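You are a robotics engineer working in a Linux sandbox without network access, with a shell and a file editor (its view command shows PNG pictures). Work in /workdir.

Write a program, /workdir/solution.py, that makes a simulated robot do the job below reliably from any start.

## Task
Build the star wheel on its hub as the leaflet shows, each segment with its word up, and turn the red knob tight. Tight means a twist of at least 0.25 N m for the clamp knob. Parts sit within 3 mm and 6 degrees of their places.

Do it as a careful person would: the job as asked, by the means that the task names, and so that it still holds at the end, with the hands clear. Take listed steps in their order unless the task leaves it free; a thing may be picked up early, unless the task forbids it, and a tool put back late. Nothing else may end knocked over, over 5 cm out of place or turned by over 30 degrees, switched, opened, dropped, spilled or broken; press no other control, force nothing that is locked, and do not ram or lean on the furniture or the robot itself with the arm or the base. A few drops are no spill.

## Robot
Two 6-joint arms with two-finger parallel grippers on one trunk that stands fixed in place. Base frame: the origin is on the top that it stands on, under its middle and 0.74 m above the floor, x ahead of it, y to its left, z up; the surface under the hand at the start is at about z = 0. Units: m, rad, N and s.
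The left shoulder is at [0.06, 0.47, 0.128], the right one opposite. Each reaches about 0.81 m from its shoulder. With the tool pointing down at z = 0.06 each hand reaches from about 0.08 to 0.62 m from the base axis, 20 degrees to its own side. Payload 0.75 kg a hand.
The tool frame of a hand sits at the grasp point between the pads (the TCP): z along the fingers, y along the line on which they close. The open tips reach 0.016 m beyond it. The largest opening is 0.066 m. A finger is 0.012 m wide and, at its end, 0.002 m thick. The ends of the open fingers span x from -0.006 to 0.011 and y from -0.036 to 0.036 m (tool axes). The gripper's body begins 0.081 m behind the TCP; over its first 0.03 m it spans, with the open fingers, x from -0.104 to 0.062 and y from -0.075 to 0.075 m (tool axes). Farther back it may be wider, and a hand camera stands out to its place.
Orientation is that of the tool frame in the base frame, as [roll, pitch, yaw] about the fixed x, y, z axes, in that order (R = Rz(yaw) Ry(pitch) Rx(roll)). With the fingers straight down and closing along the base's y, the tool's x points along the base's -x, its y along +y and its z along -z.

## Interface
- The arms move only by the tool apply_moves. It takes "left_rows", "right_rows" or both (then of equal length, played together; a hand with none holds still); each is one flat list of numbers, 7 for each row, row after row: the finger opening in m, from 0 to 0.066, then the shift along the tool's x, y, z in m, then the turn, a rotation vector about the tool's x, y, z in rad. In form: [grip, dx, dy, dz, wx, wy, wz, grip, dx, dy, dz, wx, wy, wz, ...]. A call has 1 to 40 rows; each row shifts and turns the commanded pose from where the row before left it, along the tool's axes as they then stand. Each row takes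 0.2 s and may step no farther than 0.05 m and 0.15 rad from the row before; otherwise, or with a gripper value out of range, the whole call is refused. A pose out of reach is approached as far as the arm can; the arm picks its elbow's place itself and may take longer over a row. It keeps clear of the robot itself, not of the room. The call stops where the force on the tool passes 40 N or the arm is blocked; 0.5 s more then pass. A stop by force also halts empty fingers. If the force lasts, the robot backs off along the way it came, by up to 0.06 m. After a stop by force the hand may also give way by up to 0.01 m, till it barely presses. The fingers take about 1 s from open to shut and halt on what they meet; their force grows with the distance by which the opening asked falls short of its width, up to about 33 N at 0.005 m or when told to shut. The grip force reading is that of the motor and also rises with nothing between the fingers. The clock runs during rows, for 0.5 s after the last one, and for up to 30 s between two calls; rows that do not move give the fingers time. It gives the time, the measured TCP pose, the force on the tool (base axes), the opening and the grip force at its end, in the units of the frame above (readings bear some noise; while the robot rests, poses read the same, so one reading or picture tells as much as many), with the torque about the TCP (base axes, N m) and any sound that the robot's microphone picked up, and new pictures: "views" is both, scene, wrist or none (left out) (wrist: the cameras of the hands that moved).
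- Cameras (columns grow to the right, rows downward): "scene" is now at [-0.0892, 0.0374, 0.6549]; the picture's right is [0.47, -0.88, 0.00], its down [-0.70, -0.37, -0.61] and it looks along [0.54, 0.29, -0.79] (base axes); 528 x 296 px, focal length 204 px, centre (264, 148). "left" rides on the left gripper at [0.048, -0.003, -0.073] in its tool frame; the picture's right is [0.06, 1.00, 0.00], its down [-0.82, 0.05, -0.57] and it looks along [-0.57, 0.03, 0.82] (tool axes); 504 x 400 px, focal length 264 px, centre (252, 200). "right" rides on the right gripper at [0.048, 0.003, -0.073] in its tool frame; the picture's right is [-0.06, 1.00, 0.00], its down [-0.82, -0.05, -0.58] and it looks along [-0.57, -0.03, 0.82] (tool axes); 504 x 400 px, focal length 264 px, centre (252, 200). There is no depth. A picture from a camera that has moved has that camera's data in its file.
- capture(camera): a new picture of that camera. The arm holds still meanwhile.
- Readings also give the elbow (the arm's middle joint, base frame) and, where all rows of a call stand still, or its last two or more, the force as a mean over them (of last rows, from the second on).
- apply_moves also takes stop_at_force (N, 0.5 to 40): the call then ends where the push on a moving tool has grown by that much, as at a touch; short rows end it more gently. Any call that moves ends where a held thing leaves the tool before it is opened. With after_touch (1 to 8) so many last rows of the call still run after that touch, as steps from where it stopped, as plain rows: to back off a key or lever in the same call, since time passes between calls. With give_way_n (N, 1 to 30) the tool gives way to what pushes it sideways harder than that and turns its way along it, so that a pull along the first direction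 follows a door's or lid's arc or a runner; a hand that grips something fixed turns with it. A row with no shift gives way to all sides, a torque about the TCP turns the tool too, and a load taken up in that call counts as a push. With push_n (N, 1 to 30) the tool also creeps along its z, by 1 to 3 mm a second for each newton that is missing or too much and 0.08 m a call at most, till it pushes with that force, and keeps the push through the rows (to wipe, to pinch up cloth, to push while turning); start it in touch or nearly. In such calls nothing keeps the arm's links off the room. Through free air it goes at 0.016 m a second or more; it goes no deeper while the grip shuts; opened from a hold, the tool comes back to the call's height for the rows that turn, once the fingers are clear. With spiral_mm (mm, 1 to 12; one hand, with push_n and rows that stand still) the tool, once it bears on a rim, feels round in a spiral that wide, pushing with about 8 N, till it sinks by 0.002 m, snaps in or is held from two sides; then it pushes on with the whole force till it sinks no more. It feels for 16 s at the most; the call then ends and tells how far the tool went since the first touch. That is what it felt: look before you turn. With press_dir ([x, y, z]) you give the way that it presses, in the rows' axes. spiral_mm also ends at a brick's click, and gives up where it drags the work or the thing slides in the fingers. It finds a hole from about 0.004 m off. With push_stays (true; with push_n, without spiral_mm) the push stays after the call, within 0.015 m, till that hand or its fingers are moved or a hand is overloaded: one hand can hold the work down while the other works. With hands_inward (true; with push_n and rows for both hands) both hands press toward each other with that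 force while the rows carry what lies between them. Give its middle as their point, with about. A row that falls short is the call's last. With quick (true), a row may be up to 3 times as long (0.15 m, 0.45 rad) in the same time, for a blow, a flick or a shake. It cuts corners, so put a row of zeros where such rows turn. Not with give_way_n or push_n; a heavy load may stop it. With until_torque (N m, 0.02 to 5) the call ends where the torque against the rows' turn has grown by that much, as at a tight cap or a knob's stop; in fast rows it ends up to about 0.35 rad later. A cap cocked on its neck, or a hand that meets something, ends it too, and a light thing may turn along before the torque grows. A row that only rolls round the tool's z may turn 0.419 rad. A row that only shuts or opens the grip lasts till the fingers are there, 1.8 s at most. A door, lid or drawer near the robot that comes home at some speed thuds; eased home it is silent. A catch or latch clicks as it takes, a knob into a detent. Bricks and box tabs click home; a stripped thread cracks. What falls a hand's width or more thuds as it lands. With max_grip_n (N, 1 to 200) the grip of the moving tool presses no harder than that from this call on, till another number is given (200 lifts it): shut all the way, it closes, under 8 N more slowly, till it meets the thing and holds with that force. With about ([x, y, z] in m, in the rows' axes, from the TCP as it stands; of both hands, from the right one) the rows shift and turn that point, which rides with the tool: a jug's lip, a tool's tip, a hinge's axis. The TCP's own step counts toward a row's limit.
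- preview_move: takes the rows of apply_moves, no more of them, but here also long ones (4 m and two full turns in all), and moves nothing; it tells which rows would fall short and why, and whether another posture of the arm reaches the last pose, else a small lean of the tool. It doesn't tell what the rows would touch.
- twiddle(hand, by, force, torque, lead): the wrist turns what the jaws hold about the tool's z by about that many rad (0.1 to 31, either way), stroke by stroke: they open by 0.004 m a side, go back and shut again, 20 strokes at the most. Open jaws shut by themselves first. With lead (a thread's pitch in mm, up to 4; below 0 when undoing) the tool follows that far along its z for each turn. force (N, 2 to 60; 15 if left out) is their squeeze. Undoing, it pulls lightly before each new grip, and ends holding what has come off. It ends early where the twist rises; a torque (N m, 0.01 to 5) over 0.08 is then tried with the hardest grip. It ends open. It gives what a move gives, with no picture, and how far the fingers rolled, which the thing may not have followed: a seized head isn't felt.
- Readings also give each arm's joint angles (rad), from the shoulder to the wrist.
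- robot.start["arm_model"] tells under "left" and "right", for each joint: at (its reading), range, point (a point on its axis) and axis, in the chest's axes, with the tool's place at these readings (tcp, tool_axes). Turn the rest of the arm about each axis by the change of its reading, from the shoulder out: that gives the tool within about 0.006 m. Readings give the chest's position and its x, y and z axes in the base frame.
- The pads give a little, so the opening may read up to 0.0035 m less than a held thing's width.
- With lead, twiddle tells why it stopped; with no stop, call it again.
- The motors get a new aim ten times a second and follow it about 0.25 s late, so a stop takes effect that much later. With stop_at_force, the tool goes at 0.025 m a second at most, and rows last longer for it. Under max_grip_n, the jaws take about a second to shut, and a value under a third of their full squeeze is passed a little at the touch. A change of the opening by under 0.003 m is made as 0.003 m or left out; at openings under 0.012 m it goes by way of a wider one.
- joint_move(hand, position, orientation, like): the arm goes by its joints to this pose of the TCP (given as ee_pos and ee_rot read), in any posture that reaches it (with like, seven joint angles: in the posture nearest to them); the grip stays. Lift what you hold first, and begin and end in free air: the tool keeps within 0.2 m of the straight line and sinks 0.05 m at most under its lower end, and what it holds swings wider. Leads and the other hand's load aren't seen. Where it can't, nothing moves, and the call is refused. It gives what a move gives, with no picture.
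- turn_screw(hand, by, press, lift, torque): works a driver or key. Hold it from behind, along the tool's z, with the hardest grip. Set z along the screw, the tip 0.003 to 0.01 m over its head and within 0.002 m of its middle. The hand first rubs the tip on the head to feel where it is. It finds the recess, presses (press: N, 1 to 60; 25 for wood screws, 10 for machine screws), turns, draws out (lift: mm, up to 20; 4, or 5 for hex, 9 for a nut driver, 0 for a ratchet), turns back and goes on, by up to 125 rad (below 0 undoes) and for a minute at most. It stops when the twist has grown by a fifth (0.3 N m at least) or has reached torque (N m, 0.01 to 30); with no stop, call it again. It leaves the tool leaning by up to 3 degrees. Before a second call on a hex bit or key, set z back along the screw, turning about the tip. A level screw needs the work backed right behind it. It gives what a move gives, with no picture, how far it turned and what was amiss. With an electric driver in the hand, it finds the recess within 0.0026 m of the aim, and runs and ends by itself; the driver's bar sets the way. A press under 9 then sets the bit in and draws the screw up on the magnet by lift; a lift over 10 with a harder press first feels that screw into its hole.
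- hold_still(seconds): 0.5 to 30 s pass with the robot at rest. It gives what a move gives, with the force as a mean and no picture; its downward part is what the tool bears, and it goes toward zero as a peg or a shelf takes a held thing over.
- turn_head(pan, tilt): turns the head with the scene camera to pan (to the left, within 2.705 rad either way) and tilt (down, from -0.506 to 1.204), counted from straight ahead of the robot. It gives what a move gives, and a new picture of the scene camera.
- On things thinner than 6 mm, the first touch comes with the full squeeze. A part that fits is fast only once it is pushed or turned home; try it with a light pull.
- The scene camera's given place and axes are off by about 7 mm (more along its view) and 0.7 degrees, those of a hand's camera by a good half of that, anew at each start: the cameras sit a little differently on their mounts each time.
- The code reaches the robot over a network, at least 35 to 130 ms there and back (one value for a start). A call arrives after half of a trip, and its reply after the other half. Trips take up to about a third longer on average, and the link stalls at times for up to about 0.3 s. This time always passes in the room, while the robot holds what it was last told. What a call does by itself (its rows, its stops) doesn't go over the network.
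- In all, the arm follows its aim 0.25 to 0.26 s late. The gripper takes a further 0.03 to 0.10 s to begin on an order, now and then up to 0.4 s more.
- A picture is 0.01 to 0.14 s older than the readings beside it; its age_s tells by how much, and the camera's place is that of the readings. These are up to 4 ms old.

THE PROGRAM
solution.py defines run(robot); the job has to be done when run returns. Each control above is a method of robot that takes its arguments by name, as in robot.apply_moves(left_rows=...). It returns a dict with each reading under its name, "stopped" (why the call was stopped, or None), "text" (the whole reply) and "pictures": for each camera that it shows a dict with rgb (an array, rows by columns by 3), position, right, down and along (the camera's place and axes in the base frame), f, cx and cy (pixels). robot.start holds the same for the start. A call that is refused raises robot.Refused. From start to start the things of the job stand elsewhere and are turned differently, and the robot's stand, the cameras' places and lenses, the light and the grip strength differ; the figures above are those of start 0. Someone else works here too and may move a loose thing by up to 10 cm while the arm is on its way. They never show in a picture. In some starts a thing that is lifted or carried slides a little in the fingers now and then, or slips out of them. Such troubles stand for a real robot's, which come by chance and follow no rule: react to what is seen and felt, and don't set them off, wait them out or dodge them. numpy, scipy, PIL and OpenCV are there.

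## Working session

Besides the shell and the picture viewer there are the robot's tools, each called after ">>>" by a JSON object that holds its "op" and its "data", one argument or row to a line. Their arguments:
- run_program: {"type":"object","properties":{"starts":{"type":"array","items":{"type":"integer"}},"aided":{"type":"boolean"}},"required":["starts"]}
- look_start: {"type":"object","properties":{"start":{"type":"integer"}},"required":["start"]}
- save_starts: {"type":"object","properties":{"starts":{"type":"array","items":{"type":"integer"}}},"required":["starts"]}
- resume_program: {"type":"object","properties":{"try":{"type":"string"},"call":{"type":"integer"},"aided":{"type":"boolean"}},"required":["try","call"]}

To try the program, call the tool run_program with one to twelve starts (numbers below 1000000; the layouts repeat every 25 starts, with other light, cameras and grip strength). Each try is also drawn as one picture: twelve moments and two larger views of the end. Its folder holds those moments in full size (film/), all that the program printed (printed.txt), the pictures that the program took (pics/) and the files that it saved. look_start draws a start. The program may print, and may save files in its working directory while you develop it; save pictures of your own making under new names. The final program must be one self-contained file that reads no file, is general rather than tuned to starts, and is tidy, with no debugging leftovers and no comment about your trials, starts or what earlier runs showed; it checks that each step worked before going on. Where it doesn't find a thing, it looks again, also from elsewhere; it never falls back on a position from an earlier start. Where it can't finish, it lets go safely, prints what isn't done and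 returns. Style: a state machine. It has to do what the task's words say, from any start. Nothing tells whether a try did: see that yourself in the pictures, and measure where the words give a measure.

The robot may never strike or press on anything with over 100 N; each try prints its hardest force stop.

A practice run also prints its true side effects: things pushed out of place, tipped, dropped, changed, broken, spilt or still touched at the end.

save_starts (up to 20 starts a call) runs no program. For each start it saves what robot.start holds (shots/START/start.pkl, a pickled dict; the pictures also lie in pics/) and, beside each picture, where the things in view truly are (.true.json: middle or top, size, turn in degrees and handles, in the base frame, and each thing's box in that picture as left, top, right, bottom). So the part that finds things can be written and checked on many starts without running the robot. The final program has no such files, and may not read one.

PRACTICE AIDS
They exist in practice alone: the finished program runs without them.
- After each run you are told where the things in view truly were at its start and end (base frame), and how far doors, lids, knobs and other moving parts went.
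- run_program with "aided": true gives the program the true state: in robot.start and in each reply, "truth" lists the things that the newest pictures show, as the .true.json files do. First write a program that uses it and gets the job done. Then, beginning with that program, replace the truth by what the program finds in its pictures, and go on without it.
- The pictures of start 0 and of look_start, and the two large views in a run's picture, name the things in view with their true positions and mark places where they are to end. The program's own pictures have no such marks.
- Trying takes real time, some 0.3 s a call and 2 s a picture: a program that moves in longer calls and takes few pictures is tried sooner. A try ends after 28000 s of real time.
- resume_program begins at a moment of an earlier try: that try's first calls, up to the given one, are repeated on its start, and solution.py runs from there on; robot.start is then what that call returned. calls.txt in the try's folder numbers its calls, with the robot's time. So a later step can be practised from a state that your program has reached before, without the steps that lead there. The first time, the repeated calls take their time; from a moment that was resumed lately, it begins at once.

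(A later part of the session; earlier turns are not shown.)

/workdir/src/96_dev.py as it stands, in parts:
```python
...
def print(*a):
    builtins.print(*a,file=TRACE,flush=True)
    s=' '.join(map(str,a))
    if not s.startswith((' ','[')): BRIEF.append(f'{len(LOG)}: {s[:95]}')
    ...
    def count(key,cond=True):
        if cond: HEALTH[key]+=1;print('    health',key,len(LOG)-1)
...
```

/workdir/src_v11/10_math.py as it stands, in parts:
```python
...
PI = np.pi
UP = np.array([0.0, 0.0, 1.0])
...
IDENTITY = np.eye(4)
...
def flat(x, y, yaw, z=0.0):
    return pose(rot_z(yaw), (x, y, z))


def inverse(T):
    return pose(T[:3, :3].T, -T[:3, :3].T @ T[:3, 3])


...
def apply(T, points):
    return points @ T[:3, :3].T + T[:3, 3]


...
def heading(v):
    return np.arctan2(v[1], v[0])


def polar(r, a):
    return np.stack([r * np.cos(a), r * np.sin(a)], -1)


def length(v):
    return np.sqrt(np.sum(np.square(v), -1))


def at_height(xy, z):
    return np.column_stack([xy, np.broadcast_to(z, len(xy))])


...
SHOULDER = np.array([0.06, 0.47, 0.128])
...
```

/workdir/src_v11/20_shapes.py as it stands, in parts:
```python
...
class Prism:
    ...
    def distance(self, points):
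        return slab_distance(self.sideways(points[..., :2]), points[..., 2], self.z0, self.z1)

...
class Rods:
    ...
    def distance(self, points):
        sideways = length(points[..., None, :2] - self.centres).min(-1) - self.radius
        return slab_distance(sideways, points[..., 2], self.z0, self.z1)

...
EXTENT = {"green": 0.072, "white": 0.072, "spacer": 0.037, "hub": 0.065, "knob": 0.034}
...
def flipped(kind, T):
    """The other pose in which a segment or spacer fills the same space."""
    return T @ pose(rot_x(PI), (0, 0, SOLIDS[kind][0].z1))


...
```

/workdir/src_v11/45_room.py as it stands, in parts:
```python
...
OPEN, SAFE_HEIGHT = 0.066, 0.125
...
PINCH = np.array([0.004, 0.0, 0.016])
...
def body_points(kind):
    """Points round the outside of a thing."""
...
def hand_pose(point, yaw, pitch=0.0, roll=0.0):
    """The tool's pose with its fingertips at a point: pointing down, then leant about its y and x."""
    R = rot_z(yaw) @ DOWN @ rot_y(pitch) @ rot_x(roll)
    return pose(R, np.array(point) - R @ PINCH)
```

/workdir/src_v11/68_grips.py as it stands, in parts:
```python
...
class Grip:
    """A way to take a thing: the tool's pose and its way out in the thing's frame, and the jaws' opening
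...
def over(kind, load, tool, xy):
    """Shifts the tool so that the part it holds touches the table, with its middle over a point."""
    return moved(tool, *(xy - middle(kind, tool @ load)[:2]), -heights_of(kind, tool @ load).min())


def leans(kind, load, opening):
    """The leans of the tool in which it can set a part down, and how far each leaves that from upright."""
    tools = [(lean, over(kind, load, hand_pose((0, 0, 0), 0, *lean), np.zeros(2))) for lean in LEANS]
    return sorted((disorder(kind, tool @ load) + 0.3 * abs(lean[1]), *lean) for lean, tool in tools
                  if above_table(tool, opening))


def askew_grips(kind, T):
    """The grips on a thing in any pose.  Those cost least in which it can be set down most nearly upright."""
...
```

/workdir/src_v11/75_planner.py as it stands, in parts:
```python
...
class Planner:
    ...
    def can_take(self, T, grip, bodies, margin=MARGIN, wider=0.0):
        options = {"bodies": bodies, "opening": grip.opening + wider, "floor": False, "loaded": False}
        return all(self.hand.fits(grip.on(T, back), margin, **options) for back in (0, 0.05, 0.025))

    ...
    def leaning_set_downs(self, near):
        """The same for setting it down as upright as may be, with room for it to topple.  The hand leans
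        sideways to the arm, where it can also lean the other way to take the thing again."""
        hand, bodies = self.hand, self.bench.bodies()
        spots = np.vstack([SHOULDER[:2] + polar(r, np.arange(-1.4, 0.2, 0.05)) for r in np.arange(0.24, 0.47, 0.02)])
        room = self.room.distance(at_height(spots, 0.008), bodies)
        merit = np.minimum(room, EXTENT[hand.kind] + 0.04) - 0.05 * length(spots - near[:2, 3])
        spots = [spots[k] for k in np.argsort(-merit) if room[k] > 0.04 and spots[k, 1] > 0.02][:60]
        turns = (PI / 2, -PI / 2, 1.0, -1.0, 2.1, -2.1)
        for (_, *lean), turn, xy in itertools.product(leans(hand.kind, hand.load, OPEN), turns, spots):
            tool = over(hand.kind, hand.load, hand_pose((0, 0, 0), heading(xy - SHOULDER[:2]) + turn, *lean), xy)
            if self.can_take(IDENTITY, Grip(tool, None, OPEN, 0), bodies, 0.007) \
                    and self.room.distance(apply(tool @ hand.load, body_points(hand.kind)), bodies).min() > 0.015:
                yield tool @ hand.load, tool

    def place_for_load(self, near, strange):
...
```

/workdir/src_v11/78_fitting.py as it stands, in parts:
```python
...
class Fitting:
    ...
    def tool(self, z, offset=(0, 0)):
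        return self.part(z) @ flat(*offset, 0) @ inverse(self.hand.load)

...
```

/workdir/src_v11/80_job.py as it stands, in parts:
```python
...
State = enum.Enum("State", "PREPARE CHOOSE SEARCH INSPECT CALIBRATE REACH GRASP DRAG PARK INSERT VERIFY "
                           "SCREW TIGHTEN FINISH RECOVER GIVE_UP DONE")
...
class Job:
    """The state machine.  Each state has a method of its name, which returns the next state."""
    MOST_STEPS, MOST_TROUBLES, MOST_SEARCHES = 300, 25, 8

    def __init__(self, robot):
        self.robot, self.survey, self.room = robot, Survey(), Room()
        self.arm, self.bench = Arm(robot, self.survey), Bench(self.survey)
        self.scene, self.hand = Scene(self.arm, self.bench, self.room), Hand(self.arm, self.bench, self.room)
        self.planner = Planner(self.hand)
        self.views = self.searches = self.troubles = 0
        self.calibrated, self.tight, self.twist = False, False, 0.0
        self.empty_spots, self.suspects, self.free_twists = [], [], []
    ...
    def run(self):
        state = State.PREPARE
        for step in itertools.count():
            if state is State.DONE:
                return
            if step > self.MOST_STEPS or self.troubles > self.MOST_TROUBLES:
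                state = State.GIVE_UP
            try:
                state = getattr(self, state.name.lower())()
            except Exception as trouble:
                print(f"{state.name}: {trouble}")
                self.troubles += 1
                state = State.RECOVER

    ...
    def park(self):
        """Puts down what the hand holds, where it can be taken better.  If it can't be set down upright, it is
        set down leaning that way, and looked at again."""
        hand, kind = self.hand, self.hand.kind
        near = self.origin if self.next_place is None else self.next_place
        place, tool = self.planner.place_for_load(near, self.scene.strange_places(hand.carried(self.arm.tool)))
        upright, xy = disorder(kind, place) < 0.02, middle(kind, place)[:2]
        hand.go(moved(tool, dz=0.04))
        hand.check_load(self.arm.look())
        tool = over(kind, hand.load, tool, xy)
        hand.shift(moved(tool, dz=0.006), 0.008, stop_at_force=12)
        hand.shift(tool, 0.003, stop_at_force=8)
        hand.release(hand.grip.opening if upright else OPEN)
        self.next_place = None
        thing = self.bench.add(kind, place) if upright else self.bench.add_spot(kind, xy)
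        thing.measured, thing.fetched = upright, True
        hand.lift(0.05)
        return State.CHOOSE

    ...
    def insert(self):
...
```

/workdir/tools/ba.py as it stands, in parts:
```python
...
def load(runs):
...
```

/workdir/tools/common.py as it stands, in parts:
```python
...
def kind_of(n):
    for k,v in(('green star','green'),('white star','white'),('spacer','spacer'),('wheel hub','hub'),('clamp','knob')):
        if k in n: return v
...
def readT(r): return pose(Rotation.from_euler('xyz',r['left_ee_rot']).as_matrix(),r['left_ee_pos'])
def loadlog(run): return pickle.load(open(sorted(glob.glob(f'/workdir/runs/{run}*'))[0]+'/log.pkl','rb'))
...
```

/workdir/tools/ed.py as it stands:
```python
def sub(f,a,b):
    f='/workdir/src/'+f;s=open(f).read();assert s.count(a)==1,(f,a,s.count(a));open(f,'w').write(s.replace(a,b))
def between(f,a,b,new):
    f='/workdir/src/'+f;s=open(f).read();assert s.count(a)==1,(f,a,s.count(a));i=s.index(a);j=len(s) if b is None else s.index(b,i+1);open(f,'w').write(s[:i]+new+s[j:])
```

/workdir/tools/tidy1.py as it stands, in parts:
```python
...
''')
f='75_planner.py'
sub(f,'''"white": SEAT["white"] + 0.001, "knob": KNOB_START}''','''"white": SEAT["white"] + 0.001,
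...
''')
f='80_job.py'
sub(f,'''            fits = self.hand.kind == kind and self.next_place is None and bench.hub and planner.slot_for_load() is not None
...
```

```bash
cd /workdir && cat > /tmp/a.py <<'E'
import sys;sys.path.insert(0,'/workdir/tools')
from common import *
L=loadlog('050_start11002')
prev=None
for i in range(505,885):
    n,kw,r=L[i]
    if 'left_rows' in kw and len(kw['left_rows'])<=21 and not np.any(np.array(kw['left_rows']).reshape(-1,7)[:,1:]):
        T=readT(r);g=kw['left_rows'][0]
        if g!=prev:
            z=T[:3,2];out=polar(1,heading(T[:3,3]-SHOULDER))
            print(i,'grip',round(g,3),T[:3,3].round(3),'lean',np.degrees(np.arccos(-z[2])).round(),'x_z',T[2,0].round(2),'dir',np.degrees(heading(z)-heading(T[:3,3]-SHOULDER)).round()%360,[ (np.round(t['centre'],3),t['tilt']) for t in (r.get('truth') or []) if kind_of(t['name'])=='white' and t['centre'][2]<0.06])
        prev=g
E
python3 /tmp/a.py; cat tools/sheet.py
```

```text
518 grip 0.0 [ 0.086 -0.096  0.022] lean 19.0 x_z -0.33 dir 7.0 [(array([ 0.086, -0.12 ,  0.006]), 180)]
526 grip 0.066 [0.137 0.079 0.058] lean 61.0 x_z 0.87 dir 268.0 [(array([0.103, 0.07 , 0.007]), 179)]
543 grip 0.0 [0.088 0.069 0.026] lean 11.0 x_z -0.18 dir 100.0 [(array([0.102, 0.069, 0.006]), 180)]
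551 grip 0.066 [0.136 0.079 0.06 ] lean 61.0 x_z 0.87 dir 268.0 [(array([0.105, 0.07 , 0.006]), 180)]
570 grip 0.0 [0.09  0.07  0.025] lean 11.0 x_z -0.19 dir 100.0 [(array([0.105, 0.07 , 0.006]), 180)]
578 grip 0.066 [0.136 0.08  0.06 ] lean 60.0 x_z 0.87 dir 268.0 [(array([0.109, 0.072, 0.006]), 180)]
593 grip 0.0 [0.096 0.073 0.024] lean 11.0 x_z -0.19 dir 99.0 [(array([0.111, 0.073, 0.006]), 180)]
601 grip 0.066 [0.133 0.079 0.057] lean 60.0 x_z 0.87 dir 268.0 [(array([0.111, 0.072, 0.006]), 180)]
616 grip 0.0 [0.098 0.072 0.023] lean 11.0 x_z -0.19 dir 98.0 [(array([0.112, 0.072, 0.006]), 180)]
624 grip 0.066 [0.135 0.078 0.059] lean 60.0 x_z 0.87 dir 268.0 [(array([0.11 , 0.071, 0.006]), 180)]
641 grip 0.0 [0.095 0.071 0.025] lean 11.0 x_z -0.19 dir 99.0 [(array([0.109, 0.071, 0.007]), 180)]
649 grip 0.066 [0.135 0.078 0.059] lean 61.0 x_z 0.87 dir 269.0 [(array([0.112, 0.071, 0.006]), 180)]
664 grip 0.0 [0.099 0.071 0.025] lean 11.0 x_z -0.19 dir 98.0 [(array([0.113, 0.071, 0.006]), 180)]
672 grip 0.066 [0.135 0.079 0.06 ] lean 60.0 x_z 0.87 dir 268.0 [(array([0.115, 0.073, 0.006]), 180)]
692 grip 0.0 [0.1   0.073 0.024] lean 11.0 x_z -0.19 dir 100.0 [(array([0.115, 0.073, 0.006]), 180)]
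700 grip 0.066 [0.135 0.08  0.06 ] lean 61.0 x_z 0.87 dir 268.0 [(array([0.109, 0.073, 0.006]), 180)]
715 grip 0.0 [0.095 0.074 0.026] lean 11.0 x_z -0.19 dir 99.0 [(array([0.109, 0.074, 0.006]), 180)]
719 grip 0.03 [0.09  0.073 0.07 ] lean 10.0 x_z -0.17 dir 101.0 [(array([0.108, 0.074, 0.006]), 180)]
721 grip 0.066 [0.085 0.073 0.18 ] lean 8.0 x_z -0.14 dir 100.0 [(array([0.108, 0.074, 0.006]), 180)]
739 grip 0.0 [0.093 0.073 0.024] lean 10.0 x_z -0.18 dir 102.0 [(array([0.107, 0.074, 0.006]), 180)]
747 grip 0.066 [0.134 0.08  0.06 ] lean 61.0 x_z 0.87 dir 268.0 [(array([0.108, 0.072, 0.006]), 180)]
762 grip 0.0 [0.096 0.072 0.024] lean 11.0 x_z -0.19 dir 98.0 [(array([0.11 , 0.072, 0.006]), 180)]
766 grip 0.03 [0.096 0.071 0.07 ] lean 11.0 x_z -0.2 dir 95.0 [(array([0.107, 0.071, 0.006]), 180)]
768 grip 0.066 [0.096 0.072 0.175] lean 11.0 x_z -0.19 dir 94.0 [(array([0.107, 0.071, 0.006]), 180)]
785 grip 0.0 [0.095 0.072 0.023] lean 11.0 x_z -0.19 dir 99.0 [(array([0.109, 0.072, 0.006]), 180)]
793 grip 0.066 [0.134 0.08  0.056] lean 60.0 x_z 0.87 dir 268.0 [(array([0.102, 0.073, 0.006]), 180)]
810 grip 0.0 [0.079 0.075 0.023] lean 10.0 x_z 0.17 dir 96.0 [(array([0.1  , 0.073, 0.006]), 180)]
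823 grip 0.066 [0.1   0.193 0.064] lean 71.0 x_z -0.94 dir 92.0 [(array([0.129, 0.199, 0.007]), 179)]
838 grip 0.0 [0.156 0.206 0.022] lean 10.0 x_z 0.18 dir 255.0 [(array([0.128, 0.198, 0.006]), 180)]
846 grip 0.066 [0.112 0.195 0.065] lean 71.0 x_z -0.95 dir 92.0 [(array([0.115, 0.196, 0.033]), 93)]
865 grip 0.0 [0.116 0.198 0.065] lean 52.0 x_z -0.78 dir 270.0 [(array([0.112, 0.195, 0.033]), 89)]
873 grip 0.066 [0.153 0.084 0.021] lean 31.0 x_z 0.51 dir 264.0 [(array([0.122, 0.075, 0.006]), 0)]
884 grip 0.0 [0.141 0.081 0.02 ] lean 1.0 x_z 0.01 dir 157.0 [(array([0.122, 0.075, 0.006]), 0)]
import sys,cv2,numpy as np,glob,os,json
run,a,b=sys.argv[1],int(sys.argv[2]),int(sys.argv[3]);P=np.array(list(map(float,sys.argv[4].split(',')))) if len(sys.argv)>4 else None
ims=[]
for f in sorted(glob.glob(f'/workdir/runs/{run}/pics/*_left.png'),key=lambda f:int(os.path.basename(f).split('_')[0])):
    n=int(os.path.basename(f).split('_')[0])
    if a<=n<=b:
        im=cv2.imread(f);c=json.load(open(f[:-3]+'json'))
        if P is not None:
            d=P-c['position'];z=d@c['along']
            if z>0: cv2.circle(im,(int(c['cx']+c['f']*(d@c['right'])/z),int(c['cy']+c['f']*(d@c['down'])/z)),50,(255,0,255),2)
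        im=cv2.resize(im,(252,200),interpolation=cv2.INTER_AREA);cv2.putText(im,str(n),(2,16),0,0.55,(0,255,255),2);ims.append(im)
while len(ims)%6: ims.append(ims[0]*0)
cv2.imwrite('/workdir/view/a.png',np.vstack([np.hstack(ims[k:k+6]) for k in range(0,len(ims),6)]))
```

```bash
cd /workdir && cat > /tmp/a.py <<'E'
import sys;sys.path.insert(0,'/workdir/tools')
from common import *
for kind in('white','green'):
    T=flipped(kind,flat(0.3,0.3,0))
    print(kind,T)
    for g in askew_grips(kind,T)[:14]:
        W=T@g.tool;l=leans(kind,inverse(g.tool),g.opening)
        print(round(g.cost,2),'w',round(g.width,3),'pinch',apply(g.tool,PINCH).round(3),'lean',np.degrees(np.arccos(-W[2,2])).round(),'zdir',g.tool[:3,2].round(2),'x_z',W[2,0].round(2),'left',np.degrees(l[0][:2]).round(), 'open', np.degrees(leans(kind,inverse(g.tool),OPEN)[0][:2]).round())
E
python3 /tmp/a.py; sed -n 1,182p src/20_shapes.py
```

```text
white [[ 1.     0.     0.     0.3  ]
 [ 0.    -1.    -0.     0.3  ]
 [ 0.     0.    -1.     0.012]
 [ 0.     0.     0.     1.   ]]
1.67 w 0.052 pinch [0.061 0.    0.006] lean 40.0 zdir [-0.64  0.    0.77] x_z 0.64 left [ 70. -70.] open [ 70. -70.]
1.72 w 0.052 pinch [0.061 0.    0.006] lean 50.0 zdir [-0.77  0.    0.64] x_z -0.77 left [70. 60.] open [70. 60.]
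1.79 w 0.052 pinch [0.061 0.    0.006] lean 30.0 zdir [-0.5   0.    0.87] x_z 0.5 left [ 80. -70.] open [ 80. -70.]
1.85 w 0.052 pinch [0.061 0.    0.006] lean 40.0 zdir [-0.64  0.    0.77] x_z -0.64 left [80. 60.] open [80. 60.]
1.92 w 0.052 pinch [0.061 0.    0.006] lean 20.0 zdir [-0.34  0.    0.94] x_z 0.34 left [ 90. -70.] open [ 90. -70.]
1.97 w 0.052 pinch [0.061 0.    0.006] lean 30.0 zdir [-0.5   0.    0.87] x_z -0.5 left [90. 60.] open [90. 60.]
2.04 w 0.051 pinch [0.061 0.    0.006] lean 10.0 zdir [-0.17  0.    0.98] x_z 0.17 left [100. -70.] open [100. -70.]
2.04 w 0.052 pinch [0.061 0.    0.01 ] lean 0.0 zdir [0. 0. 1.] x_z 0.0 left [110. -70.] open [110. -70.]
2.09 w 0.052 pinch [0.061 0.    0.006] lean 20.0 zdir [-0.34  0.    0.94] x_z -0.34 left [100.  60.] open [100.  60.]
2.21 w 0.051 pinch [0.061 0.    0.006] lean 10.0 zdir [-0.17  0.    0.98] x_z -0.17 left [110.  60.] open [110.  60.]
2.21 w 0.051 pinch [0.061 0.    0.006] lean 10.0 zdir [0.17 0.   0.98] x_z 0.17 left [110. -60.] open [110. -60.]
2.21 w 0.052 pinch [0.061 0.    0.01 ] lean 0.0 zdir [0. 0. 1.] x_z 0.0 left [120.  60.] open [120.  60.]
2.3 w 0.026 pinch [0.042 0.046 0.006] lean 50.0 zdir [-0.38 -0.66  0.64] x_z -0.77 left [86. 70.] open [86. 70.]
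2.3 w 0.026 pinch [ 0.042 -0.046  0.006] lean 50.0 zdir [-0.38  0.66  0.64] x_z -0.77 left [86. 70.] open [86. 70.]
green [[ 1.     0.     0.     0.3  ]
 [ 0.    -1.    -0.     0.3  ]
 [ 0.     0.    -1.     0.014]
 [ 0.     0.     0.     1.   ]]
1.67 w 0.036 pinch [0.061 0.    0.007] lean 40.0 zdir [-0.64  0.    0.77] x_z 0.64 left [ 70. -70.] open [ 70. -70.]
1.72 w 0.036 pinch [0.061 0.    0.007] lean 50.0 zdir [-0.77  0.    0.64] x_z -0.77 left [70. 60.] open [70. 60.]
1.79 w 0.036 pinch [0.061 0.    0.007] lean 30.0 zdir [-0.5   0.    0.87] x_z 0.5 left [ 80. -70.] open [ 80. -70.]
1.8 w 0.036 pinch [0.059 0.    0.011] lean 20.0 zdir [-0.34  0.    0.94] x_z 0.34 left [ 90. -70.] open [ 90. -70.]
1.85 w 0.036 pinch [0.061 0.    0.007] lean 40.0 zdir [-0.64  0.    0.77] x_z -0.64 left [80. 60.] open [80. 60.]
1.92 w 0.035 pinch [0.06  0.    0.011] lean 10.0 zdir [-0.17  0.    0.98] x_z 0.17 left [100. -70.] open [100. -70.]
1.97 w 0.036 pinch [0.061 0.    0.007] lean 30.0 zdir [-0.5   0.    0.87] x_z -0.5 left [90. 60.] open [90. 60.]
1.97 w 0.035 pinch [0.059 0.    0.011] lean 20.0 zdir [-0.34  0.    0.94] x_z -0.34 left [100.  60.] open [100.  60.]
2.04 w 0.035 pinch [0.061 0.    0.011] lean 0.0 zdir [0. 0. 1.] x_z 0.0 left [110. -70.] open [110. -70.]
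2.06 w 0.037 pinch [0.062 0.    0.011] lean 20.0 zdir [0.34 0.   0.94] x_z 0.34 left [105. -55.] open [105. -55.]
2.09 w 0.035 pinch [0.06  0.    0.011] lean 10.0 zdir [-0.17  0.    0.98] x_z -0.17 left [110.  60.] open [110.  60.]
2.14 w 0.037 pinch [0.061 0.    0.007] lean 30.0 zdir [0.5  0.   0.87] x_z -0.5 left [100.  50.] open [100.  50.]
2.14 w 0.036 pinch [0.062 0.    0.011] lean 20.0 zdir [0.34 0.   0.94] x_z -0.34 left [110.  50.] open [110.  50.]
2.18 w 0.035 pinch [0.061 0.    0.011] lean 10.0 zdir [0.17 0.   0.98] x_z 0.17 left [115. -55.] open [115. -55.]

# ---------------------------------------------------------------- shapes of the things
# A thing's frame has z up from its underside; a wheel part has its origin on the wheel's axis, x outward.

FOCAL = 264.0
SKIN = 0.0003


def slab_span(points, rays, z0, z1):
    """The stretch (0 to 1) of each ray that runs between two heights."""
    rise = np.where(np.abs(rays[:, 2]) < 1e-9, 1e-9, rays[:, 2])
    a, b = (z0 + SKIN - points[:, 2]) / rise, (z1 - SKIN - points[:, 2]) / rise
    return np.clip(np.minimum(a, b), 0, 1), np.clip(np.maximum(a, b), 0, 1)


def rim_edges(xy, normal, z0, z1, eye, both=True, sharp=True):
    """Points and directions on the two rims of an upright wall, where they show as separate edges."""
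    near, far = (z1, z0) if eye[2] > (z0 + z1) / 2 else (z0, z1)
    tangent = at_height(normal[:, ::-1] * (-1, 1), 0.0)
    wall = np.sum((eye[:2] - xy) * normal, 1) * (z1 - z0) * FOCAL / length(eye - at_height(xy, near)) ** 2
    first, second = (wall < 0.3) | (wall > 2.7) & sharp, (wall > 2.7) & both
    return [(at_height(xy[first], near), tangent[first]), (at_height(xy[second], far), tangent[second])]


def slab_distance(sideways, z, z0, z1):
    upward = np.maximum(z0 - z, z - z1)
    return np.hypot(np.maximum(sideways, 0), np.maximum(upward, 0)) + np.minimum(np.maximum(sideways, upward), 0)


class Prism:
    """An outline (anticlockwise) drawn up from z0 to z1, with round holes."""
    CELL, HALF = 0.0004, 320

    def __init__(self, outline, z0, z1, holes=(), sharp=True):
        self.outline, self.z0, self.z1, self.sharp = outline, z0, z1, sharp
        side = np.roll(outline, -1, 0) - outline
        self.middles, self.normals = outline + side / 2, side[:, ::-1] * (1, -1) / length(side)[:, None]
        ring = polar(1.0, np.arange(10) * PI / 5)
        self.hole_rims = np.reshape([np.array(hole) + HOLE_RADIUS * ring for hole in holes], (-1, 2))
        self.hole_ways = at_height(np.tile(ring[:, ::-1] * (1, -1), (len(holes), 1)), 0.0)
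        mask = np.zeros((2 * self.HALF, 2 * self.HALF), np.uint8)
        cv2.fillPoly(mask, [np.round((outline / self.CELL + self.HALF) * 16).astype(np.int32)], 1, shift=4)
        outside, inside = (cv2.distanceTransform(m, cv2.DIST_L2, 5) for m in (1 - mask, mask))
        self.field = (outside - inside) * self.CELL

    def sideways(self, xy):
        cell = np.clip(np.round(xy / self.CELL) + self.HALF, 0, 2 * self.HALF - 1).astype(int)
        return self.field[cell[..., 1], cell[..., 0]]

    def distance(self, points):
        return slab_distance(self.sideways(points[..., :2]), points[..., 2], self.z0, self.z1)

    def edges(self, eye):
        facing = np.sum((eye[:2] - self.middles) * self.normals, 1) > 0
        corners = self.outline[facing != np.roll(facing, 1)]
        heights = np.linspace(self.z0, self.z1, 3 + int((self.z1 - self.z0) / 0.005))[1:-1]
        found = rim_edges(self.middles, self.normals, self.z0, self.z1, eye, sharp=self.sharp)
        found += [(at_height(corners, z), np.tile(UP, (len(corners), 1))) for z in heights]
        if not self.z0 < eye[2] < self.z1:
            found.append((at_height(self.hole_rims, self.z1 if eye[2] > self.z0 else self.z0), self.hole_ways))
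        return found

    def hides(self, points, eye):
        rays = eye - points
        t0, t1 = slab_span(points, rays, self.z0, self.z1)
        t = t0[:, None] + (t1 - t0)[:, None] * np.linspace(0, 1, 12)
        return (t1 > t0) & (self.sideways(points[:, None, :2] + t[..., None] * rays[:, None, :2]).min(1) < -0.0007)


class Rods:
    """Equal upright cylinders, with so many edge points on each flank and on each rim."""

    def __init__(self, radius, z0, z1, flank, rim, centres=((0.0, 0.0),), both_rims=True):
        self.radius, self.z0, self.z1, self.centres = radius, z0, z1, np.array(centres)
        self.heights, self.both_rims = np.linspace(z0, z1, 2 * flank + 1)[1::2], both_rims
        self.ring = polar(1.0, np.linspace(0, 2 * PI, rim, endpoint=False))

    def distance(self, points):
        sideways = length(points[..., None, :2] - self.centres).min(-1) - self.radius
        return slab_distance(sideways, points[..., 2], self.z0, self.z1)

    def edges(self, eye):
        normals = np.tile(self.ring, (len(self.centres), 1))
        rims = np.repeat(self.centres, len(self.ring), 0) + self.radius * normals
        found = rim_edges(rims, normals, self.z0, self.z1, eye, self.both_rims)
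        away = eye[:2] - self.centres
        seen = length(away) > max(1.2 * self.radius, 0.12 * abs(eye[2] - self.z1))
        for sign in (1, -1):
            angles = heading(away[seen].T) + sign * np.arccos(self.radius / length(away[seen]))
            xy = np.repeat(self.centres[seen] + polar(self.radius, angles), len(self.heights), 0)
            found.append((at_height(xy, np.tile(self.heights, seen.sum())), np.tile(UP, (len(xy), 1))))
        return found

    def hides(self, points, eye):
        rays = eye - points
        t0, t1 = slab_span(points, rays, self.z0, self.z1)
        start, run = points[None, :, :2] - self.centres[:, None], rays[:, :2]
        t = np.clip(-np.sum(start * run, -1) / (np.sum(run * run, 1) + 1e-12), t0, t1)
        return (t1 > t0) & (length(start + t[..., None] * run).min(0) < self.radius - SKIN)


def line(a, b, n):
    return np.linspace(a, b, n, endpoint=False)


def arc(radius, a0, a1, n, centre=(0.0, 0.0)):
    return polar(radius, line(a0, a1, n)) + centre


def sector(rim, tip, n, corner, notch):
    """Closes half of a rim by its radial side and the notch round the post, and mirrors it."""
    half = np.vstack([rim, line(tip, corner, n), line(corner, notch, 3), line(notch, (notch[0], 0), 2)])
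    return np.vstack([half, [(notch[0], 0)], (half * (1, -1))[:0:-1]])


def segment_outline(pocket_radius):
    pocket, span = polar(POCKET_CIRCLE, PI / 6), 1.0355
    squares = WHEEL_RADIUS ** 2 + POCKET_CIRCLE ** 2 - pocket_radius ** 2
    mouth = np.arccos(squares / (2 * WHEEL_RADIUS * POCKET_CIRCLE))
    first, last = (heading(polar(WHEEL_RADIUS, PI / 6 + a) - pocket) for a in (-mouth, mouth))
    rim = np.vstack([arc(WHEEL_RADIUS, 0, PI / 6 - mouth, 9), arc(pocket_radius, first, last - 2 * PI, 16, pocket),
                     arc(WHEEL_RADIUS, PI / 6 + mouth, span, 8)])
    return sector(rim, polar(WHEEL_RADIUS, span), 20, (0.0082, 0.0123), (0.014, 0.005))


def knob_outline():
    a = np.arange(48) * PI / 24
    return polar(0.0197 - 0.00144 * np.cos(6 * a), a)


LEAFLET_WIDTH, LEAFLET_HEIGHT, LEAFLET_RUN = 0.42, 0.265, 0.134
SEGMENTS = ("green", "white")
WHEEL_RADIUS, POCKET_CIRCLE, WORD_RADIUS, HOLE_RADIUS = 0.0741, 0.0702, 0.062, 0.00325
HOLES = ((0.032, 0.01425), (0.032, -0.01425))
PINS = [(rot_z(k * 2 * PI / 3) @ (*hole, 0))[:2] for k in range(3) for hole in HOLES]
PIN_TOP, THREAD_TOP, KNOB_START = 0.0815, 0.092, 0.0855
SEAT = {"green": 0.022, "spacer": 0.036, "white": 0.064, "knob": 0.076}
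ENTRY = {"green": PIN_TOP, "spacer": PIN_TOP, "white": PIN_TOP, "knob": THREAD_TOP}
SOLIDS = {
    "green": [Prism(segment_outline(0.01915), 0, 0.014, HOLES)],
    "white": [Prism(segment_outline(0.0115), 0, 0.012, HOLES)],
    "spacer": [Prism(sector(arc(0.0458, 0, 0.727, 14), polar(0.0458, 0.727), 11, (0.0152, 0.0134), (0.0196, 0.0047)),
                     0, 0.028, HOLES)],
    "hub": [Rods(0.0488, 0, 0.022, 0, 72, both_rims=False), Rods(0.008, 0.022, 0.0725, 10, 12),
            Rods(0.0049, 0.0725, 0.0915, 5, 12), Rods(0.0029, 0.022, 0.078, 10, 0, PINS),
            Rods(0.0017, 0.078, PIN_TOP, 0, 6, PINS, both_rims=False)],
    "knob": [Rods(0.0289, 0, 0.0048, 0, 48), Rods(0.0095, 0.0048, 0.022, 3, 0),
             Prism(knob_outline(), 0.022, 0.035, sharp=False)],
}
MIDDLE = {"green": (0.041, 0, 0.007), "white": (0.041, 0, 0.006), "spacer": (0.031, 0, 0.014),
          "hub": (0, 0, 0.03), "knob": (0, 0, 0.017)}
EXTENT = {"green": 0.072, "white": 0.072, "spacer": 0.037, "hub": 0.065, "knob": 0.034}
PERIOD = {"green": 2 * PI, "white": 2 * PI, "spacer": 2 * PI, "hub": 2 * PI / 3, "knob": PI / 3}


def middle(kind, T):
    return apply(T, np.array(MIDDLE[kind]))


def placed(T, bodies):
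    """Carries bodies, given as (kind, pose), from the frame T into the frame that T is given in."""
    return [(kind, T @ place) for kind, place in bodies]


def upright_at(kind, xy, yaw):
    """A thing's pose on the table with its middle over a point."""
    return flat(*xy, yaw) @ flat(-MIDDLE[kind][0], 0, 0)


def upright_under(kind, T):
    return upright_at(kind, middle(kind, T)[:2], heading(T[:, 1]) - PI / 2)


def flipped(kind, T):
    """The other pose in which a segment or spacer fills the same space."""
    return T @ pose(rot_x(PI), (0, 0, SOLIDS[kind][0].z1))


def loose_spread(kind, shift, turn):
    """The covariance of a pose that may be shifted, and turned about the thing's middle."""
    about = adjoint(pose(p=MIDDLE[kind]))
    return about @ spread(shift, turn) @ about.T
```

```bash
cd /workdir && grep -v "^    " runs/050_start11010/trace.txt | awk '/DROP spacer \[0.158/{f=1} f' | cut -c1-150 | head -100
```

```text
DROP spacer [0.158 0.357 0.071]
[434] t=640 cpu=0.1 INSERT 
INSERT: dropped on purpose
[437] t=646 cpu=0.0 RECOVER 
[442] t=651 cpu=0.2 SEARCH K W W H W s
[445] t=674 cpu=2.6 INSPECT K W W H W S
The spacer is no longer where it was.
[453] t=682 cpu=0.5 REACH 
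[456] t=686 cpu=0.2 SEARCH K W W H W s
[458] t=712 cpu=6.6 INSPECT K W W H W S
The spacer is no longer where it was.
[469] t=723 cpu=0.4 REACH 
[472] t=726 cpu=0.2 SEARCH K W W H W s
[474] t=757 cpu=6.9 INSPECT K W W H W
[485] t=766 cpu=0.2 SEARCH K W W H W s
[488] t=786 cpu=5.8 INSPECT K W W H W
[498] t=796 cpu=0.2 SEARCH K W W H W s
[501] t=818 cpu=7.6 INSPECT K W W H W
[511] t=830 cpu=0.2 SEARCH K W W H W s
[514] t=856 cpu=6.3 INSPECT K W W H W S
The spacer is no longer where it was.
[525] t=867 cpu=0.5 REACH 
[528] t=870 cpu=0.2 SEARCH K W W H W s
[530] t=905 cpu=6.6 INSPECT K W W H W
[542] t=916 cpu=0.2 SEARCH K W W H W s
[545] t=931 cpu=5.2 INSPECT K W W H W S*
The spacer is no longer where it was.
[555] t=940 cpu=0.1 REACH 
[558] t=945 cpu=0.2 SEARCH K W W H W s
[561] t=974 cpu=7.0 INSPECT K W W H W S
The spacer is no longer where it was.
[572] t=988 cpu=0.7 REACH 
[575] t=992 cpu=0.2 SEARCH K W W H W s
[578] t=1024 cpu=7.6 INSPECT K W W H W S*
[590] t=1035 cpu=0.2 REACH 
[593] t=1041 cpu=0.2 REACH 
[601] t=1047 cpu=0.1 GRASP spacer askew [-0.985 -0.173  0.005  0.045] cost 1.69 fetch True w 0.0273 slide [-0. -1.  0. -1. -1. 14.]
[606] t=1049 cpu=0.1 PARK 
PARK: a move ended early: stopped in row 5 (left hand): the held thing left the tool; the commanded pose is now the measured one
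[608] t=1055 cpu=0.0 RECOVER 
[613] t=1058 cpu=0.2 SEARCH K W W H W s
[615] t=1071 cpu=2.0 INSPECT K W W H W S
INSPECT: no place to look from
[621] t=1075 cpu=0.0 RECOVER 
The spacer is no longer where it was.
[624] t=1083 cpu=0.5 REACH 
[627] t=1087 cpu=0.2 SEARCH K W W H W s
[629] t=1122 cpu=6.6 INSPECT K W W H W
[641] t=1132 cpu=0.2 SEARCH K W W H W s
[644] t=1147 cpu=5.6 INSPECT K W W H W S*
The spacer is no longer where it was.
[654] t=1156 cpu=0.1 REACH 
[657] t=1162 cpu=0.2 SEARCH K W W H W s
[660] t=1192 cpu=6.9 INSPECT K W W H W S*
[671] t=1202 cpu=0.3 REACH 
[674] t=1208 cpu=0.2 REACH 
[682] t=1214 cpu=0.1 GRASP spacer askew [-0.986  0.167  0.005  0.046] cost 1.62 fetch True w 0.0273 slide [  0.   0.   0. -10.   2.  11.]
[686] t=1227 cpu=0.2 PARK 
[693] t=1251 cpu=7.1 INSPECT K W W H W S*
[703] t=1260 cpu=0.2 REACH 
[706] t=1268 cpu=0.2 REACH 
[715] t=1274 cpu=0.1 GRASP spacer askew [-0.982 -0.188  0.001  0.045] cost 0.68 fetch True w 0.0606 slide [   -1.    -0.    28. -3141.    -8.     7.]
[719] t=1282 cpu=0.9 PARK 
PARK: a move ended early: stopped in row 33 (left hand): the held thing left the tool; the commanded pose is now the measured one
[721] t=1290 cpu=0.0 RECOVER 
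[726] t=1294 cpu=0.2 SEARCH K W W H W s
[728] t=1316 cpu=6.4 INSPECT K W W H W S*
[738] t=1326 cpu=0.2 REACH 
REACH: a move ended early: out of reach
[742] t=1331 cpu=0.0 RECOVER 
[746] t=1343 cpu=0.3 REACH 
[753] t=1359 cpu=0.3 REACH 
[767] t=1360 cpu=0.0 GRASP spacer askew [ 1.    -0.009  0.004 -0.015] cost 0.33 fetch True w 0.066 slide None
GRASP: the fingers met something on their way down
[768] t=1366 cpu=0.0 RECOVER 
[772] t=1382 cpu=0.3 REACH 
[779] t=1383 cpu=0.0 GRASP spacer askew [ 1.     0.003  0.    -0.015] cost 0.36 fetch True w 0.066 slide None
GRASP: the fingers met something on their way down
[780] t=1388 cpu=0.0 RECOVER 
[784] t=1401 cpu=0.3 REACH 
[791] t=1411 cpu=0.3 REACH 
[799] t=1418 cpu=0.1 GRASP spacer askew [ 1.    -0.     0.003 -0.015] cost 0.37 fetch True w 0.0606 slide [-2. -0.  0. 10. -4.  5.]
[804] t=1432 cpu=0.4 PARK 
[811] t=1439 cpu=0.5 REACH 
[818] t=1444 cpu=0.1 GRASP spacer askew None cost 0.00 fetch False w 0.0264 slide [-0. -1.  0. -2.  2. 21.]
[822] t=1472 cpu=3.6 INSERT 
[843] t=1475 cpu=1.7 VERIFY 
[845] t=1484 cpu=0.5 REACH 
[852] t=1489 cpu=0.2 GRASP white askew None cost 0.00 fetch False w 0.0522 slide [ -2.  -1.   3. -13.  -8.  19.]
[856] t=1517 cpu=4.0 INSERT 
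[879] t=1520 cpu=1.0 VERIFY 
[881] t=1526 cpu=0.6 REACH 
[888] t=1532 cpu=0.1 GRASP white askew None cost 0.00 fetch False w 0.0531 slide [ 0. -0.  1. -2.  2.  2.]
[893] t=1568 cpu=6.5 INSERT 
[919] t=1570 cpu=1.4 VERIFY 
[921] t=1578 cpu=0.5 REACH 
[928] t=1586 cpu=0.1 GRASP white askew None cost 0.90 fetch True w 0.0243 slide [-2. -2. -1. -6. -6. 46.]
[935] t=1595 cpu=0.2 PARK 
[942] t=1602 cpu=0.4 REACH 
[948] t=1608 cpu=0.1 GRASP white askew None cost 0.30 fetch False w 0.0516 slide [ 1. -0.  1. -1. -8.  3.]
```

```bash
cd /workdir && cat > /tmp/e.py <<'E'
import sys;sys.path.insert(0,'/workdir/tools')
from ed import sub
sub('80_job.py','''    """The state machine.  Each state has a method of its name, which returns the next state."""
    MOST_STEPS, MOST_TROUBLES, MOST_SEARCHES = 300, 25, 8''','''    """The state machine.  Each state has a method of its name, which returns the next state.
    The steps and troubles that it allows itself are counted anew with each part that is fitted."""
    MOST_STEPS, MOST_TROUBLES, MOST_SEARCHES = 220, 15, 8''')
sub('80_job.py','''        state = State.PREPARE
        for step in itertools.count():
            if state is State.DONE:
                return
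            if step > self.MOST_STEPS or self.troubles > self.MOST_TROUBLES:
                state = State.GIVE_UP
''','''        state, steps, fitted = State.PREPARE, 0, 0
        while state is not State.DONE:
            steps += 1
            if len(self.bench.seated) > fitted:
                steps, self.troubles, fitted = 0, 0, len(self.bench.seated)
            if steps > self.MOST_STEPS or self.troubles > self.MOST_TROUBLES:
                state = State.GIVE_UP
''')
sub('80_job.py','''        thing.measured, thing.fetched = upright, True
''','''        thing.measured, thing.fetched, thing.tried = upright, True, [] if upright else self.move.thing.tried
''')
sub('75_planner.py','''        for (_, *lean), turn, xy in itertools.product(leans(hand.kind, hand.load, OPEN), turns, spots):
            tool = over(hand.kind, hand.load, hand_pose((0, 0, 0), heading(xy - SHOULDER[:2]) + turn, *lean), xy)
            if self.can_take(IDENTITY, Grip(tool, None, OPEN, 0), bodies, 0.007) \\
                    and self.room.distance(apply(tool @ hand.load, body_points(hand.kind)), bodies).min() > 0.015:
                yield tool @ hand.load, tool
''','''        for (left, *lean), turn, xy in itertools.product(leans(hand.kind, hand.load, OPEN), turns, spots):
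            yaw = heading(xy - SHOULDER[:2]) + turn
            tool = over(hand.kind, hand.load, hand_pose((0, 0, 0), yaw, *lean), xy)
            again = hand_pose(apply(tool, PINCH) * (1, 1, 0) + 0.01 * UP, yaw, -0.7 * np.sign(lean[0]))
            if all(self.can_take(IDENTITY, Grip(T, None, OPEN, 0), bodies, 0.007) for T in [tool] + [again] * (left > 1)) \\
                    and self.room.distance(apply(tool @ hand.load, body_points(hand.kind)), bodies).min() > 0.015:
                yield tool @ hand.load, tool
''')
E
python3 /tmp/e.py; cat tools/ed.py; grep -n "def leaning_set_downs" -A22 src/75_planner.py
```

```text
def sub(f,a,b):
    f='/workdir/src/'+f;s=open(f).read();assert s.count(a)==1,(f,a,s.count(a));open(f,'w').write(s.replace(a,b))
def between(f,a,b,new):
    f='/workdir/src/'+f;s=open(f).read();assert s.count(a)==1,(f,a,s.count(a));i=s.index(a);j=len(s) if b is None else s.index(b,i+1);open(f,'w').write(s[:i]+new+s[j:])
190:    def leaning_set_downs(self, near):
191-        """The same for setting it down as upright as may be, with room for it to topple.  The hand leans
192-        sideways to the arm, where it can also lean the other way to take the thing again."""
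193-        hand, bodies = self.hand, self.bench.bodies()
194-        spots = np.vstack([SHOULDER[:2] + polar(r, np.arange(-1.4, 0.2, 0.05)) for r in np.arange(0.24, 0.47, 0.02)])
195-        room = self.room.distance(at_height(spots, 0.008), bodies)
196-        merit = np.minimum(room, EXTENT[hand.kind] + 0.04) - 0.05 * length(spots - near[:2, 3])
197-        spots = [spots[k] for k in np.argsort(-merit) if room[k] > 0.04 and spots[k, 1] > 0.02][:60]
198-        turns = (PI / 2, -PI / 2, 1.0, -1.0, 2.1, -2.1)
199-        for (left, *lean), turn, xy in itertools.product(leans(hand.kind, hand.load, OPEN), turns, spots):
200-            yaw = heading(xy - SHOULDER[:2]) + turn
201-            tool = over(hand.kind, hand.load, hand_pose((0, 0, 0), yaw, *lean), xy)
202-            again = hand_pose(apply(tool, PINCH) * (1, 1, 0) + 0.01 * UP, yaw, -0.7 * np.sign(lean[0]))
203-            if all(self.can_take(IDENTITY, Grip(T, None, OPEN, 0), bodies, 0.007) for T in [tool] + [again] * (left > 1)) \
204-                    and self.room.distance(apply(tool @ hand.load, body_points(hand.kind)), bodies).min() > 0.015:
205-                yield tool @ hand.load, tool
206-
207-    def place_for_load(self, near, strange):
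208-        """Where to put down what the hand holds, away from some strange points, and the tool's pose there."""
209-        kind = self.hand.kind
210-        for T, tool in itertools.chain(self.upright_set_downs(near), self.leaning_set_downs(near)):
211-            points = apply(T, body_points(kind))[:, :2]
212-            close = strange[length(strange - middle(kind, T)[:2]) < EXTENT[kind] + 0.01]
```

```bash
cd /workdir && cat > /tmp/e.py <<'E'
import sys;sys.path.insert(0,'/workdir/tools')
from ed import *
between('75_planner.py','    def leaning_set_downs','    def place_for_load','''    def leaning_set_downs(self, near):
        """The same for setting it down as upright as may be, with room for it to topple.  The hand leans
        sideways to the arm, if possible where it can also lean the other way to take the thing again."""
        hand, bodies = self.hand, self.bench.bodies()
        spots = np.vstack([SHOULDER[:2] + polar(r, np.arange(-1.4, 0.2, 0.05)) for r in np.arange(0.24, 0.47, 0.02)])
        room = self.room.distance(at_height(spots, 0.008), bodies)
        merit = np.minimum(room, EXTENT[hand.kind] + 0.04) - 0.05 * length(spots - near[:2, 3])
        spots = [spots[k] for k in np.argsort(-merit) if room[k] > 0.04 and spots[k, 1] > 0.02][:60]
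        turns, best_leans = (PI / 2, -PI / 2, 1.0, -1.0, 2.1, -2.1), leans(hand.kind, hand.load, OPEN)
        for (_, *lean), other_way, turn, xy in itertools.product(best_leans, (0.7, 0.0), turns, spots):
            yaw = heading(xy - SHOULDER[:2]) + turn
            tool = over(hand.kind, hand.load, hand_pose((0, 0, 0), yaw, *lean), xy)
            again = hand_pose((*apply(tool, PINCH)[:2], 0.02), yaw, -other_way * np.sign(lean[0]))
            if all(self.can_take(IDENTITY, Grip(T, None, OPEN, 0), bodies, 0.007) for T in (tool, again)) \\
                    and self.room.distance(apply(tool @ hand.load, body_points(hand.kind)), bodies).min() > 0.015:
                yield tool @ hand.load, tool

''')
E
python3 /tmp/e.py; sed -i 's/^SEATED=.*;HUB_AT=();EDGE=0.1;/SEATED=[("green",k) for k in range(3)]+[("spacer",k) for k in range(3)]+[("white",0),("white",1)];HUB_AT=();EDGE=0;/' src/96_dev.py; grep -n "^SEATED" src/96_dev.py; ./mk.sh; awk 'length>120' src/[1-8]*.py; python3 - <<'E'
import pickle
print(pickle.load(open('/workdir/runs/050_start11002/state.pkl','rb'))[2])
E
grep -v "^    " runs/050_start11002/trace.txt | awk '/DROP white \[ 0.1  /{f=1} f' | head -14 | cut -c1-150
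```

```text
109:SEATED=[("green",k) for k in range(3)]+[("spacer",k) for k in range(3)]+[("white",0),("white",1)];HUB_AT=();EDGE=0;SKEW_SIZE=0;SEED=11;DROP_KINDS=SEAT
2609 solution.py
[('green', 2), ('green', 0), ('green', 1), ('spacer', 2), ('spacer', 1), ('spacer', 0), ('white', 2), ('white', 1), ('white', 0)]
DROP white [ 0.1   -0.035  0.092]
[468] t=611 cpu=0.3 INSERT 
INSERT: dropped on purpose
[472] t=618 cpu=0.0 RECOVER 
[477] t=622 cpu=0.2 SEARCH K H w
[479] t=642 cpu=7.2 INSPECT K H
[489] t=650 cpu=0.2 SEARCH K H w
[491] t=678 cpu=11.6 INSPECT K H
[501] t=690 cpu=0.2 SEARCH K H w
[503] t=694 cpu=0.7 INSPECT K H W
[505] t=700 cpu=0.4 REACH 
[508] t=708 cpu=0.2 REACH 
[517] t=713 cpu=0.1 GRASP white askew [-0.003 -0.004 -1.     0.013] cost 2.09 fetch True w 0.0529 slide [-0. -1. -2. -2. -8.  7.]
[521] t=727 cpu=0.4 PARK 
```

>>> {"op": "resume_program", "data": {
  "try": "050_start11002",
  "call": 476,
  "aided": true
}}

```text
start 11002: the program ran to its end; ended at 1212 s after 359 calls; force stops 0; side effects: none; picture: runs/051_start11002/film.png
truly, at the start (base frame, m): star wheel hub middle [0.306, 0.22, 0.046], turned -110.0 degrees; green star segment middle [0.287, 0.525, 0.007], turned -7.0 degrees; spacer block middle [0.204, 0.212, 0.014], turned -85.0 degrees; white star segment middle [0.138, -0.02, 0.006], turned 84.0 degrees; green star segment middle [0.043, 0.18, 0.007], turned -69.0 degrees; spacer block middle [0.175, 0.109, 0.014], turned -70.0 degrees; white star segment middle [0.272, -0.003, 0.006], turned -67.0 degrees; green star segment middle [0.321, 0.403, 0.007], turned -157.0 degrees; spacer block middle [0.434, 0.204, 0.014], turned -94.0 degrees; white star segment middle [0.395, 0.015, 0.006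], turned -96.0 degrees; clamp knob middle [0.194, 0.389, 0.018], turned 112.0 degrees; valve island leaflet middle [0.566, -0.452, 0.133], turned -90.0 degrees; star wheel leaflet middle [0.577, 0.293, 0.133], turned -90.0 degrees; solenoid coil middle [0.296, -0.268, 0.015], turned -90.0 degrees; fittings block middle [0.332, -0.698, 0.01], turned -90.0 degrees; solenoid coil middle [0.296, -0.208, 0.015], turned -90.0 degrees
truly, at the end (base frame, m): star wheel hub middle [0.306, 0.217, 0.046], turned -104.0 degrees; green star segment middle [0.266, 0.227, 0.029], turned -104.0 degrees; white star segment middle [0.335, 0.247, 0.07], turned 136.0 degrees; green star segment middle [0.317, 0.178, 0.029], turned 16.0 degrees; white star segment middle [0.317, 0.177, 0.07], turned 16.0 degrees; white star segment middle [0.267, 0.227, 0.07], turned -104.0 degrees; clamp knob middle [0.306, 0.217, 0.094], turned 87.0 degrees; valve island leaflet middle [0.566, -0.452, 0.133], turned -90.0 degrees; solenoid coil middle [0.296, -0.268, 0.015], turned -90.0 degrees; fittings block middle [0.332, -0.698, 0.01], turned -90.0 degrees; solenoid coil middle [0.296, -0.208, 0.015], turned -90.0 degrees; blue valve middle [0.192, -0.268, 0.013], turned -90.0 degrees; red valve middle [0.192, -0.208, 0.013], turned -90.0 degrees; solenoid coil middle [0.296, -0.148, 0.015], turned -90.0 degrees; green valve middle [0.192, -0.148, 0.013], turned -90.0 degrees
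drops 0 357: The star wheel is built and its knob is tight (0.44 N m). {'finder-white-none': 2, 'finder-white': 1, 'stop': 1, 'unsettled': 1, 'nofit': 15, 'empty': 0}
```

```bash
cd /workdir && grep -v "^    " runs/051_start11002/trace.txt | cut -c1-150 | grep -vE "REACH $"; sed -i "s/050_start11002/051_start11002/; s/range(505,885)/range(1,300)/" /tmp/a.py; cat > /tmp/a.py <<'E'
import sys;sys.path.insert(0,'/workdir/tools')
from common import *
L=loadlog(sys.argv[1])
prev=None
for i in range(1,len(L)):
    n,kw,r=L[i]
    if 'left_rows' in kw and len(kw['left_rows'])<=21 and not np.any(np.array(kw['left_rows']).reshape(-1,7)[:,1:]):
        T=readT(r);g=kw['left_rows'][0]
        if g!=prev:
            z=T[:3,2];out=polar(1,heading(T[:3,3]-SHOULDER))
            print(i,'grip',round(g,3),T[:3,3].round(3),'lean',np.degrees(np.arccos(-z[2])).round(),'x_z',T[2,0].round(2),'dir',np.degrees(heading(z)-heading(T[:3,3]-SHOULDER)).round()%360,[ (np.round(t['centre'],3),t['tilt']) for t in (r.get('truth') or []) if kind_of(t['name'])=='white' and t['centre'][2]<0.06])
        prev=g
E
python3 /tmp/a.py 051 | head -20
```

```text
[1] t=627 cpu=0.3 PREPARE 
[5] t=628 cpu=0.1 SEARCH h
[7] t=631 cpu=2.2 INSPECT H
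[9] t=636 cpu=0.2 SEARCH H k w
[11] t=640 cpu=0.3 INSPECT H K w
[13] t=645 cpu=0.5 INSPECT H K W
[15] t=678 cpu=5.5 CALIBRATE [0.5 0.5 0.8] [ -0.   0.  -7.   0. -16. -40.   0.  13.   7.   8.  29.  -0.  -4.  -1.   1.   1.  -4.   2.] doubt 0.006
[45] t=699 cpu=0.1 GRASP white askew [-0.003 -0.001 -1.     0.012] cost 2.09 fetch True w 0.0533 slide [-1. -1. -2. -1. -8.  5.]
[49] t=712 cpu=0.4 PARK 
[56] t=735 cpu=5.7 INSPECT H K
[66] t=745 cpu=0.1 SEARCH H K w
[69] t=768 cpu=6.4 INSPECT H K
[79] t=783 cpu=0.5 SEARCH H K w
[88] t=806 cpu=7.5 INSPECT H K W*
[105] t=826 cpu=0.1 GRASP white askew [ 1.     0.006  0.015 -0.008] cost 0.37 fetch True w 0.0525 slide [ -0.   0.  -1.  -2. -13.  -5.]
[111] t=846 cpu=2.8 PARK 
[119] t=851 cpu=0.5 INSPECT H K W
[128] t=861 cpu=0.1 GRASP white askew None cost 0.00 fetch False w 0.0525 slide [-2.  0.  2.  2.  8.  0.]
[132] t=898 cpu=10.6 INSERT 
[156] t=901 cpu=1.5 VERIFY 
[158] t=901 cpu=1.5 CHOOSE 
[165] t=913 cpu=0.1 GRASP knob askew None cost 0.35 fetch False w 0.0403 slide [-1.  0. -1. 18. 29.  4.]
[169] t=938 cpu=10.8 INSERT 
[184] t=941 cpu=3.4 VERIFY 
[186] t=1171 cpu=3.6 SCREW 
[316] t=1205 cpu=0.2 TIGHTEN 
The star wheel is built and its knob is tight (0.44 N m).
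[354] t=1212 cpu=1.9 FINISH 
46 grip 0.0 [ 0.086 -0.096  0.021] lean 19.0 x_z -0.33 dir 7.0 [(array([ 0.086, -0.12 ,  0.006]), 180)]
54 grip 0.066 [0.235 0.046 0.061] lean 60.0 x_z 0.87 dir 268.0 [(array([0.233, 0.043, 0.033]), 86)]
108 grip 0.0 [0.225 0.041 0.064] lean 30.0 x_z 0.5 dir 92.0 [(array([0.23 , 0.041, 0.034]), 90)]
117 grip 0.066 [0.106 0.084 0.03 ] lean 56.0 x_z -0.83 dir 60.0 [(array([0.126, 0.074, 0.006]), 0)]
129 grip 0.0 [0.114 0.084 0.02 ] lean 1.0 x_z 0.01 dir 175.0 [(array([0.128, 0.074, 0.006]), 0)]
154 grip 0.065 [0.353 0.259 0.082] lean 4.0 x_z -0.05 dir 227.0 []
166 grip 0.0 [0.199 0.392 0.041] lean 21.0 x_z -0.36 dir 230.0 []
182 grip 0.054 [0.312 0.223 0.128] lean 19.0 x_z -0.32 dir 233.0 []
200 grip 0.0 [0.308 0.221 0.107] lean 1.0 x_z -0.0 dir 197.0 []
208 grip 0.052 [0.308 0.219 0.106] lean 1.0 x_z -0.01 dir 186.0 []
210 grip 0.066 [0.309 0.221 0.114] lean 1.0 x_z -0.01 dir 183.0 []
212 grip 0.052 [0.307 0.224 0.114] lean 1.0 x_z -0.02 dir 166.0 []
217 grip 0.0 [0.308 0.221 0.106] lean 1.0 x_z -0.02 dir 174.0 []
225 grip 0.052 [0.31  0.223 0.105] lean 2.0 x_z -0.02 dir 168.0 []
227 grip 0.066 [0.308 0.222 0.113] lean 2.0 x_z -0.02 dir 169.0 []
229 grip 0.052 [0.308 0.221 0.112] lean 1.0 x_z -0.01 dir 161.0 []
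232 grip 0.0 [0.308 0.222 0.104] lean 1.0 x_z -0.02 dir 160.0 []
239 grip 0.052 [0.308 0.223 0.104] lean 2.0 x_z -0.02 dir 166.0 []
241 grip 0.066 [0.308 0.221 0.112] lean 2.0 x_z -0.02 dir 166.0 []
243 grip 0.052 [0.308 0.221 0.11 ] lean 1.0 x_z -0.01 dir 192.0 []
```

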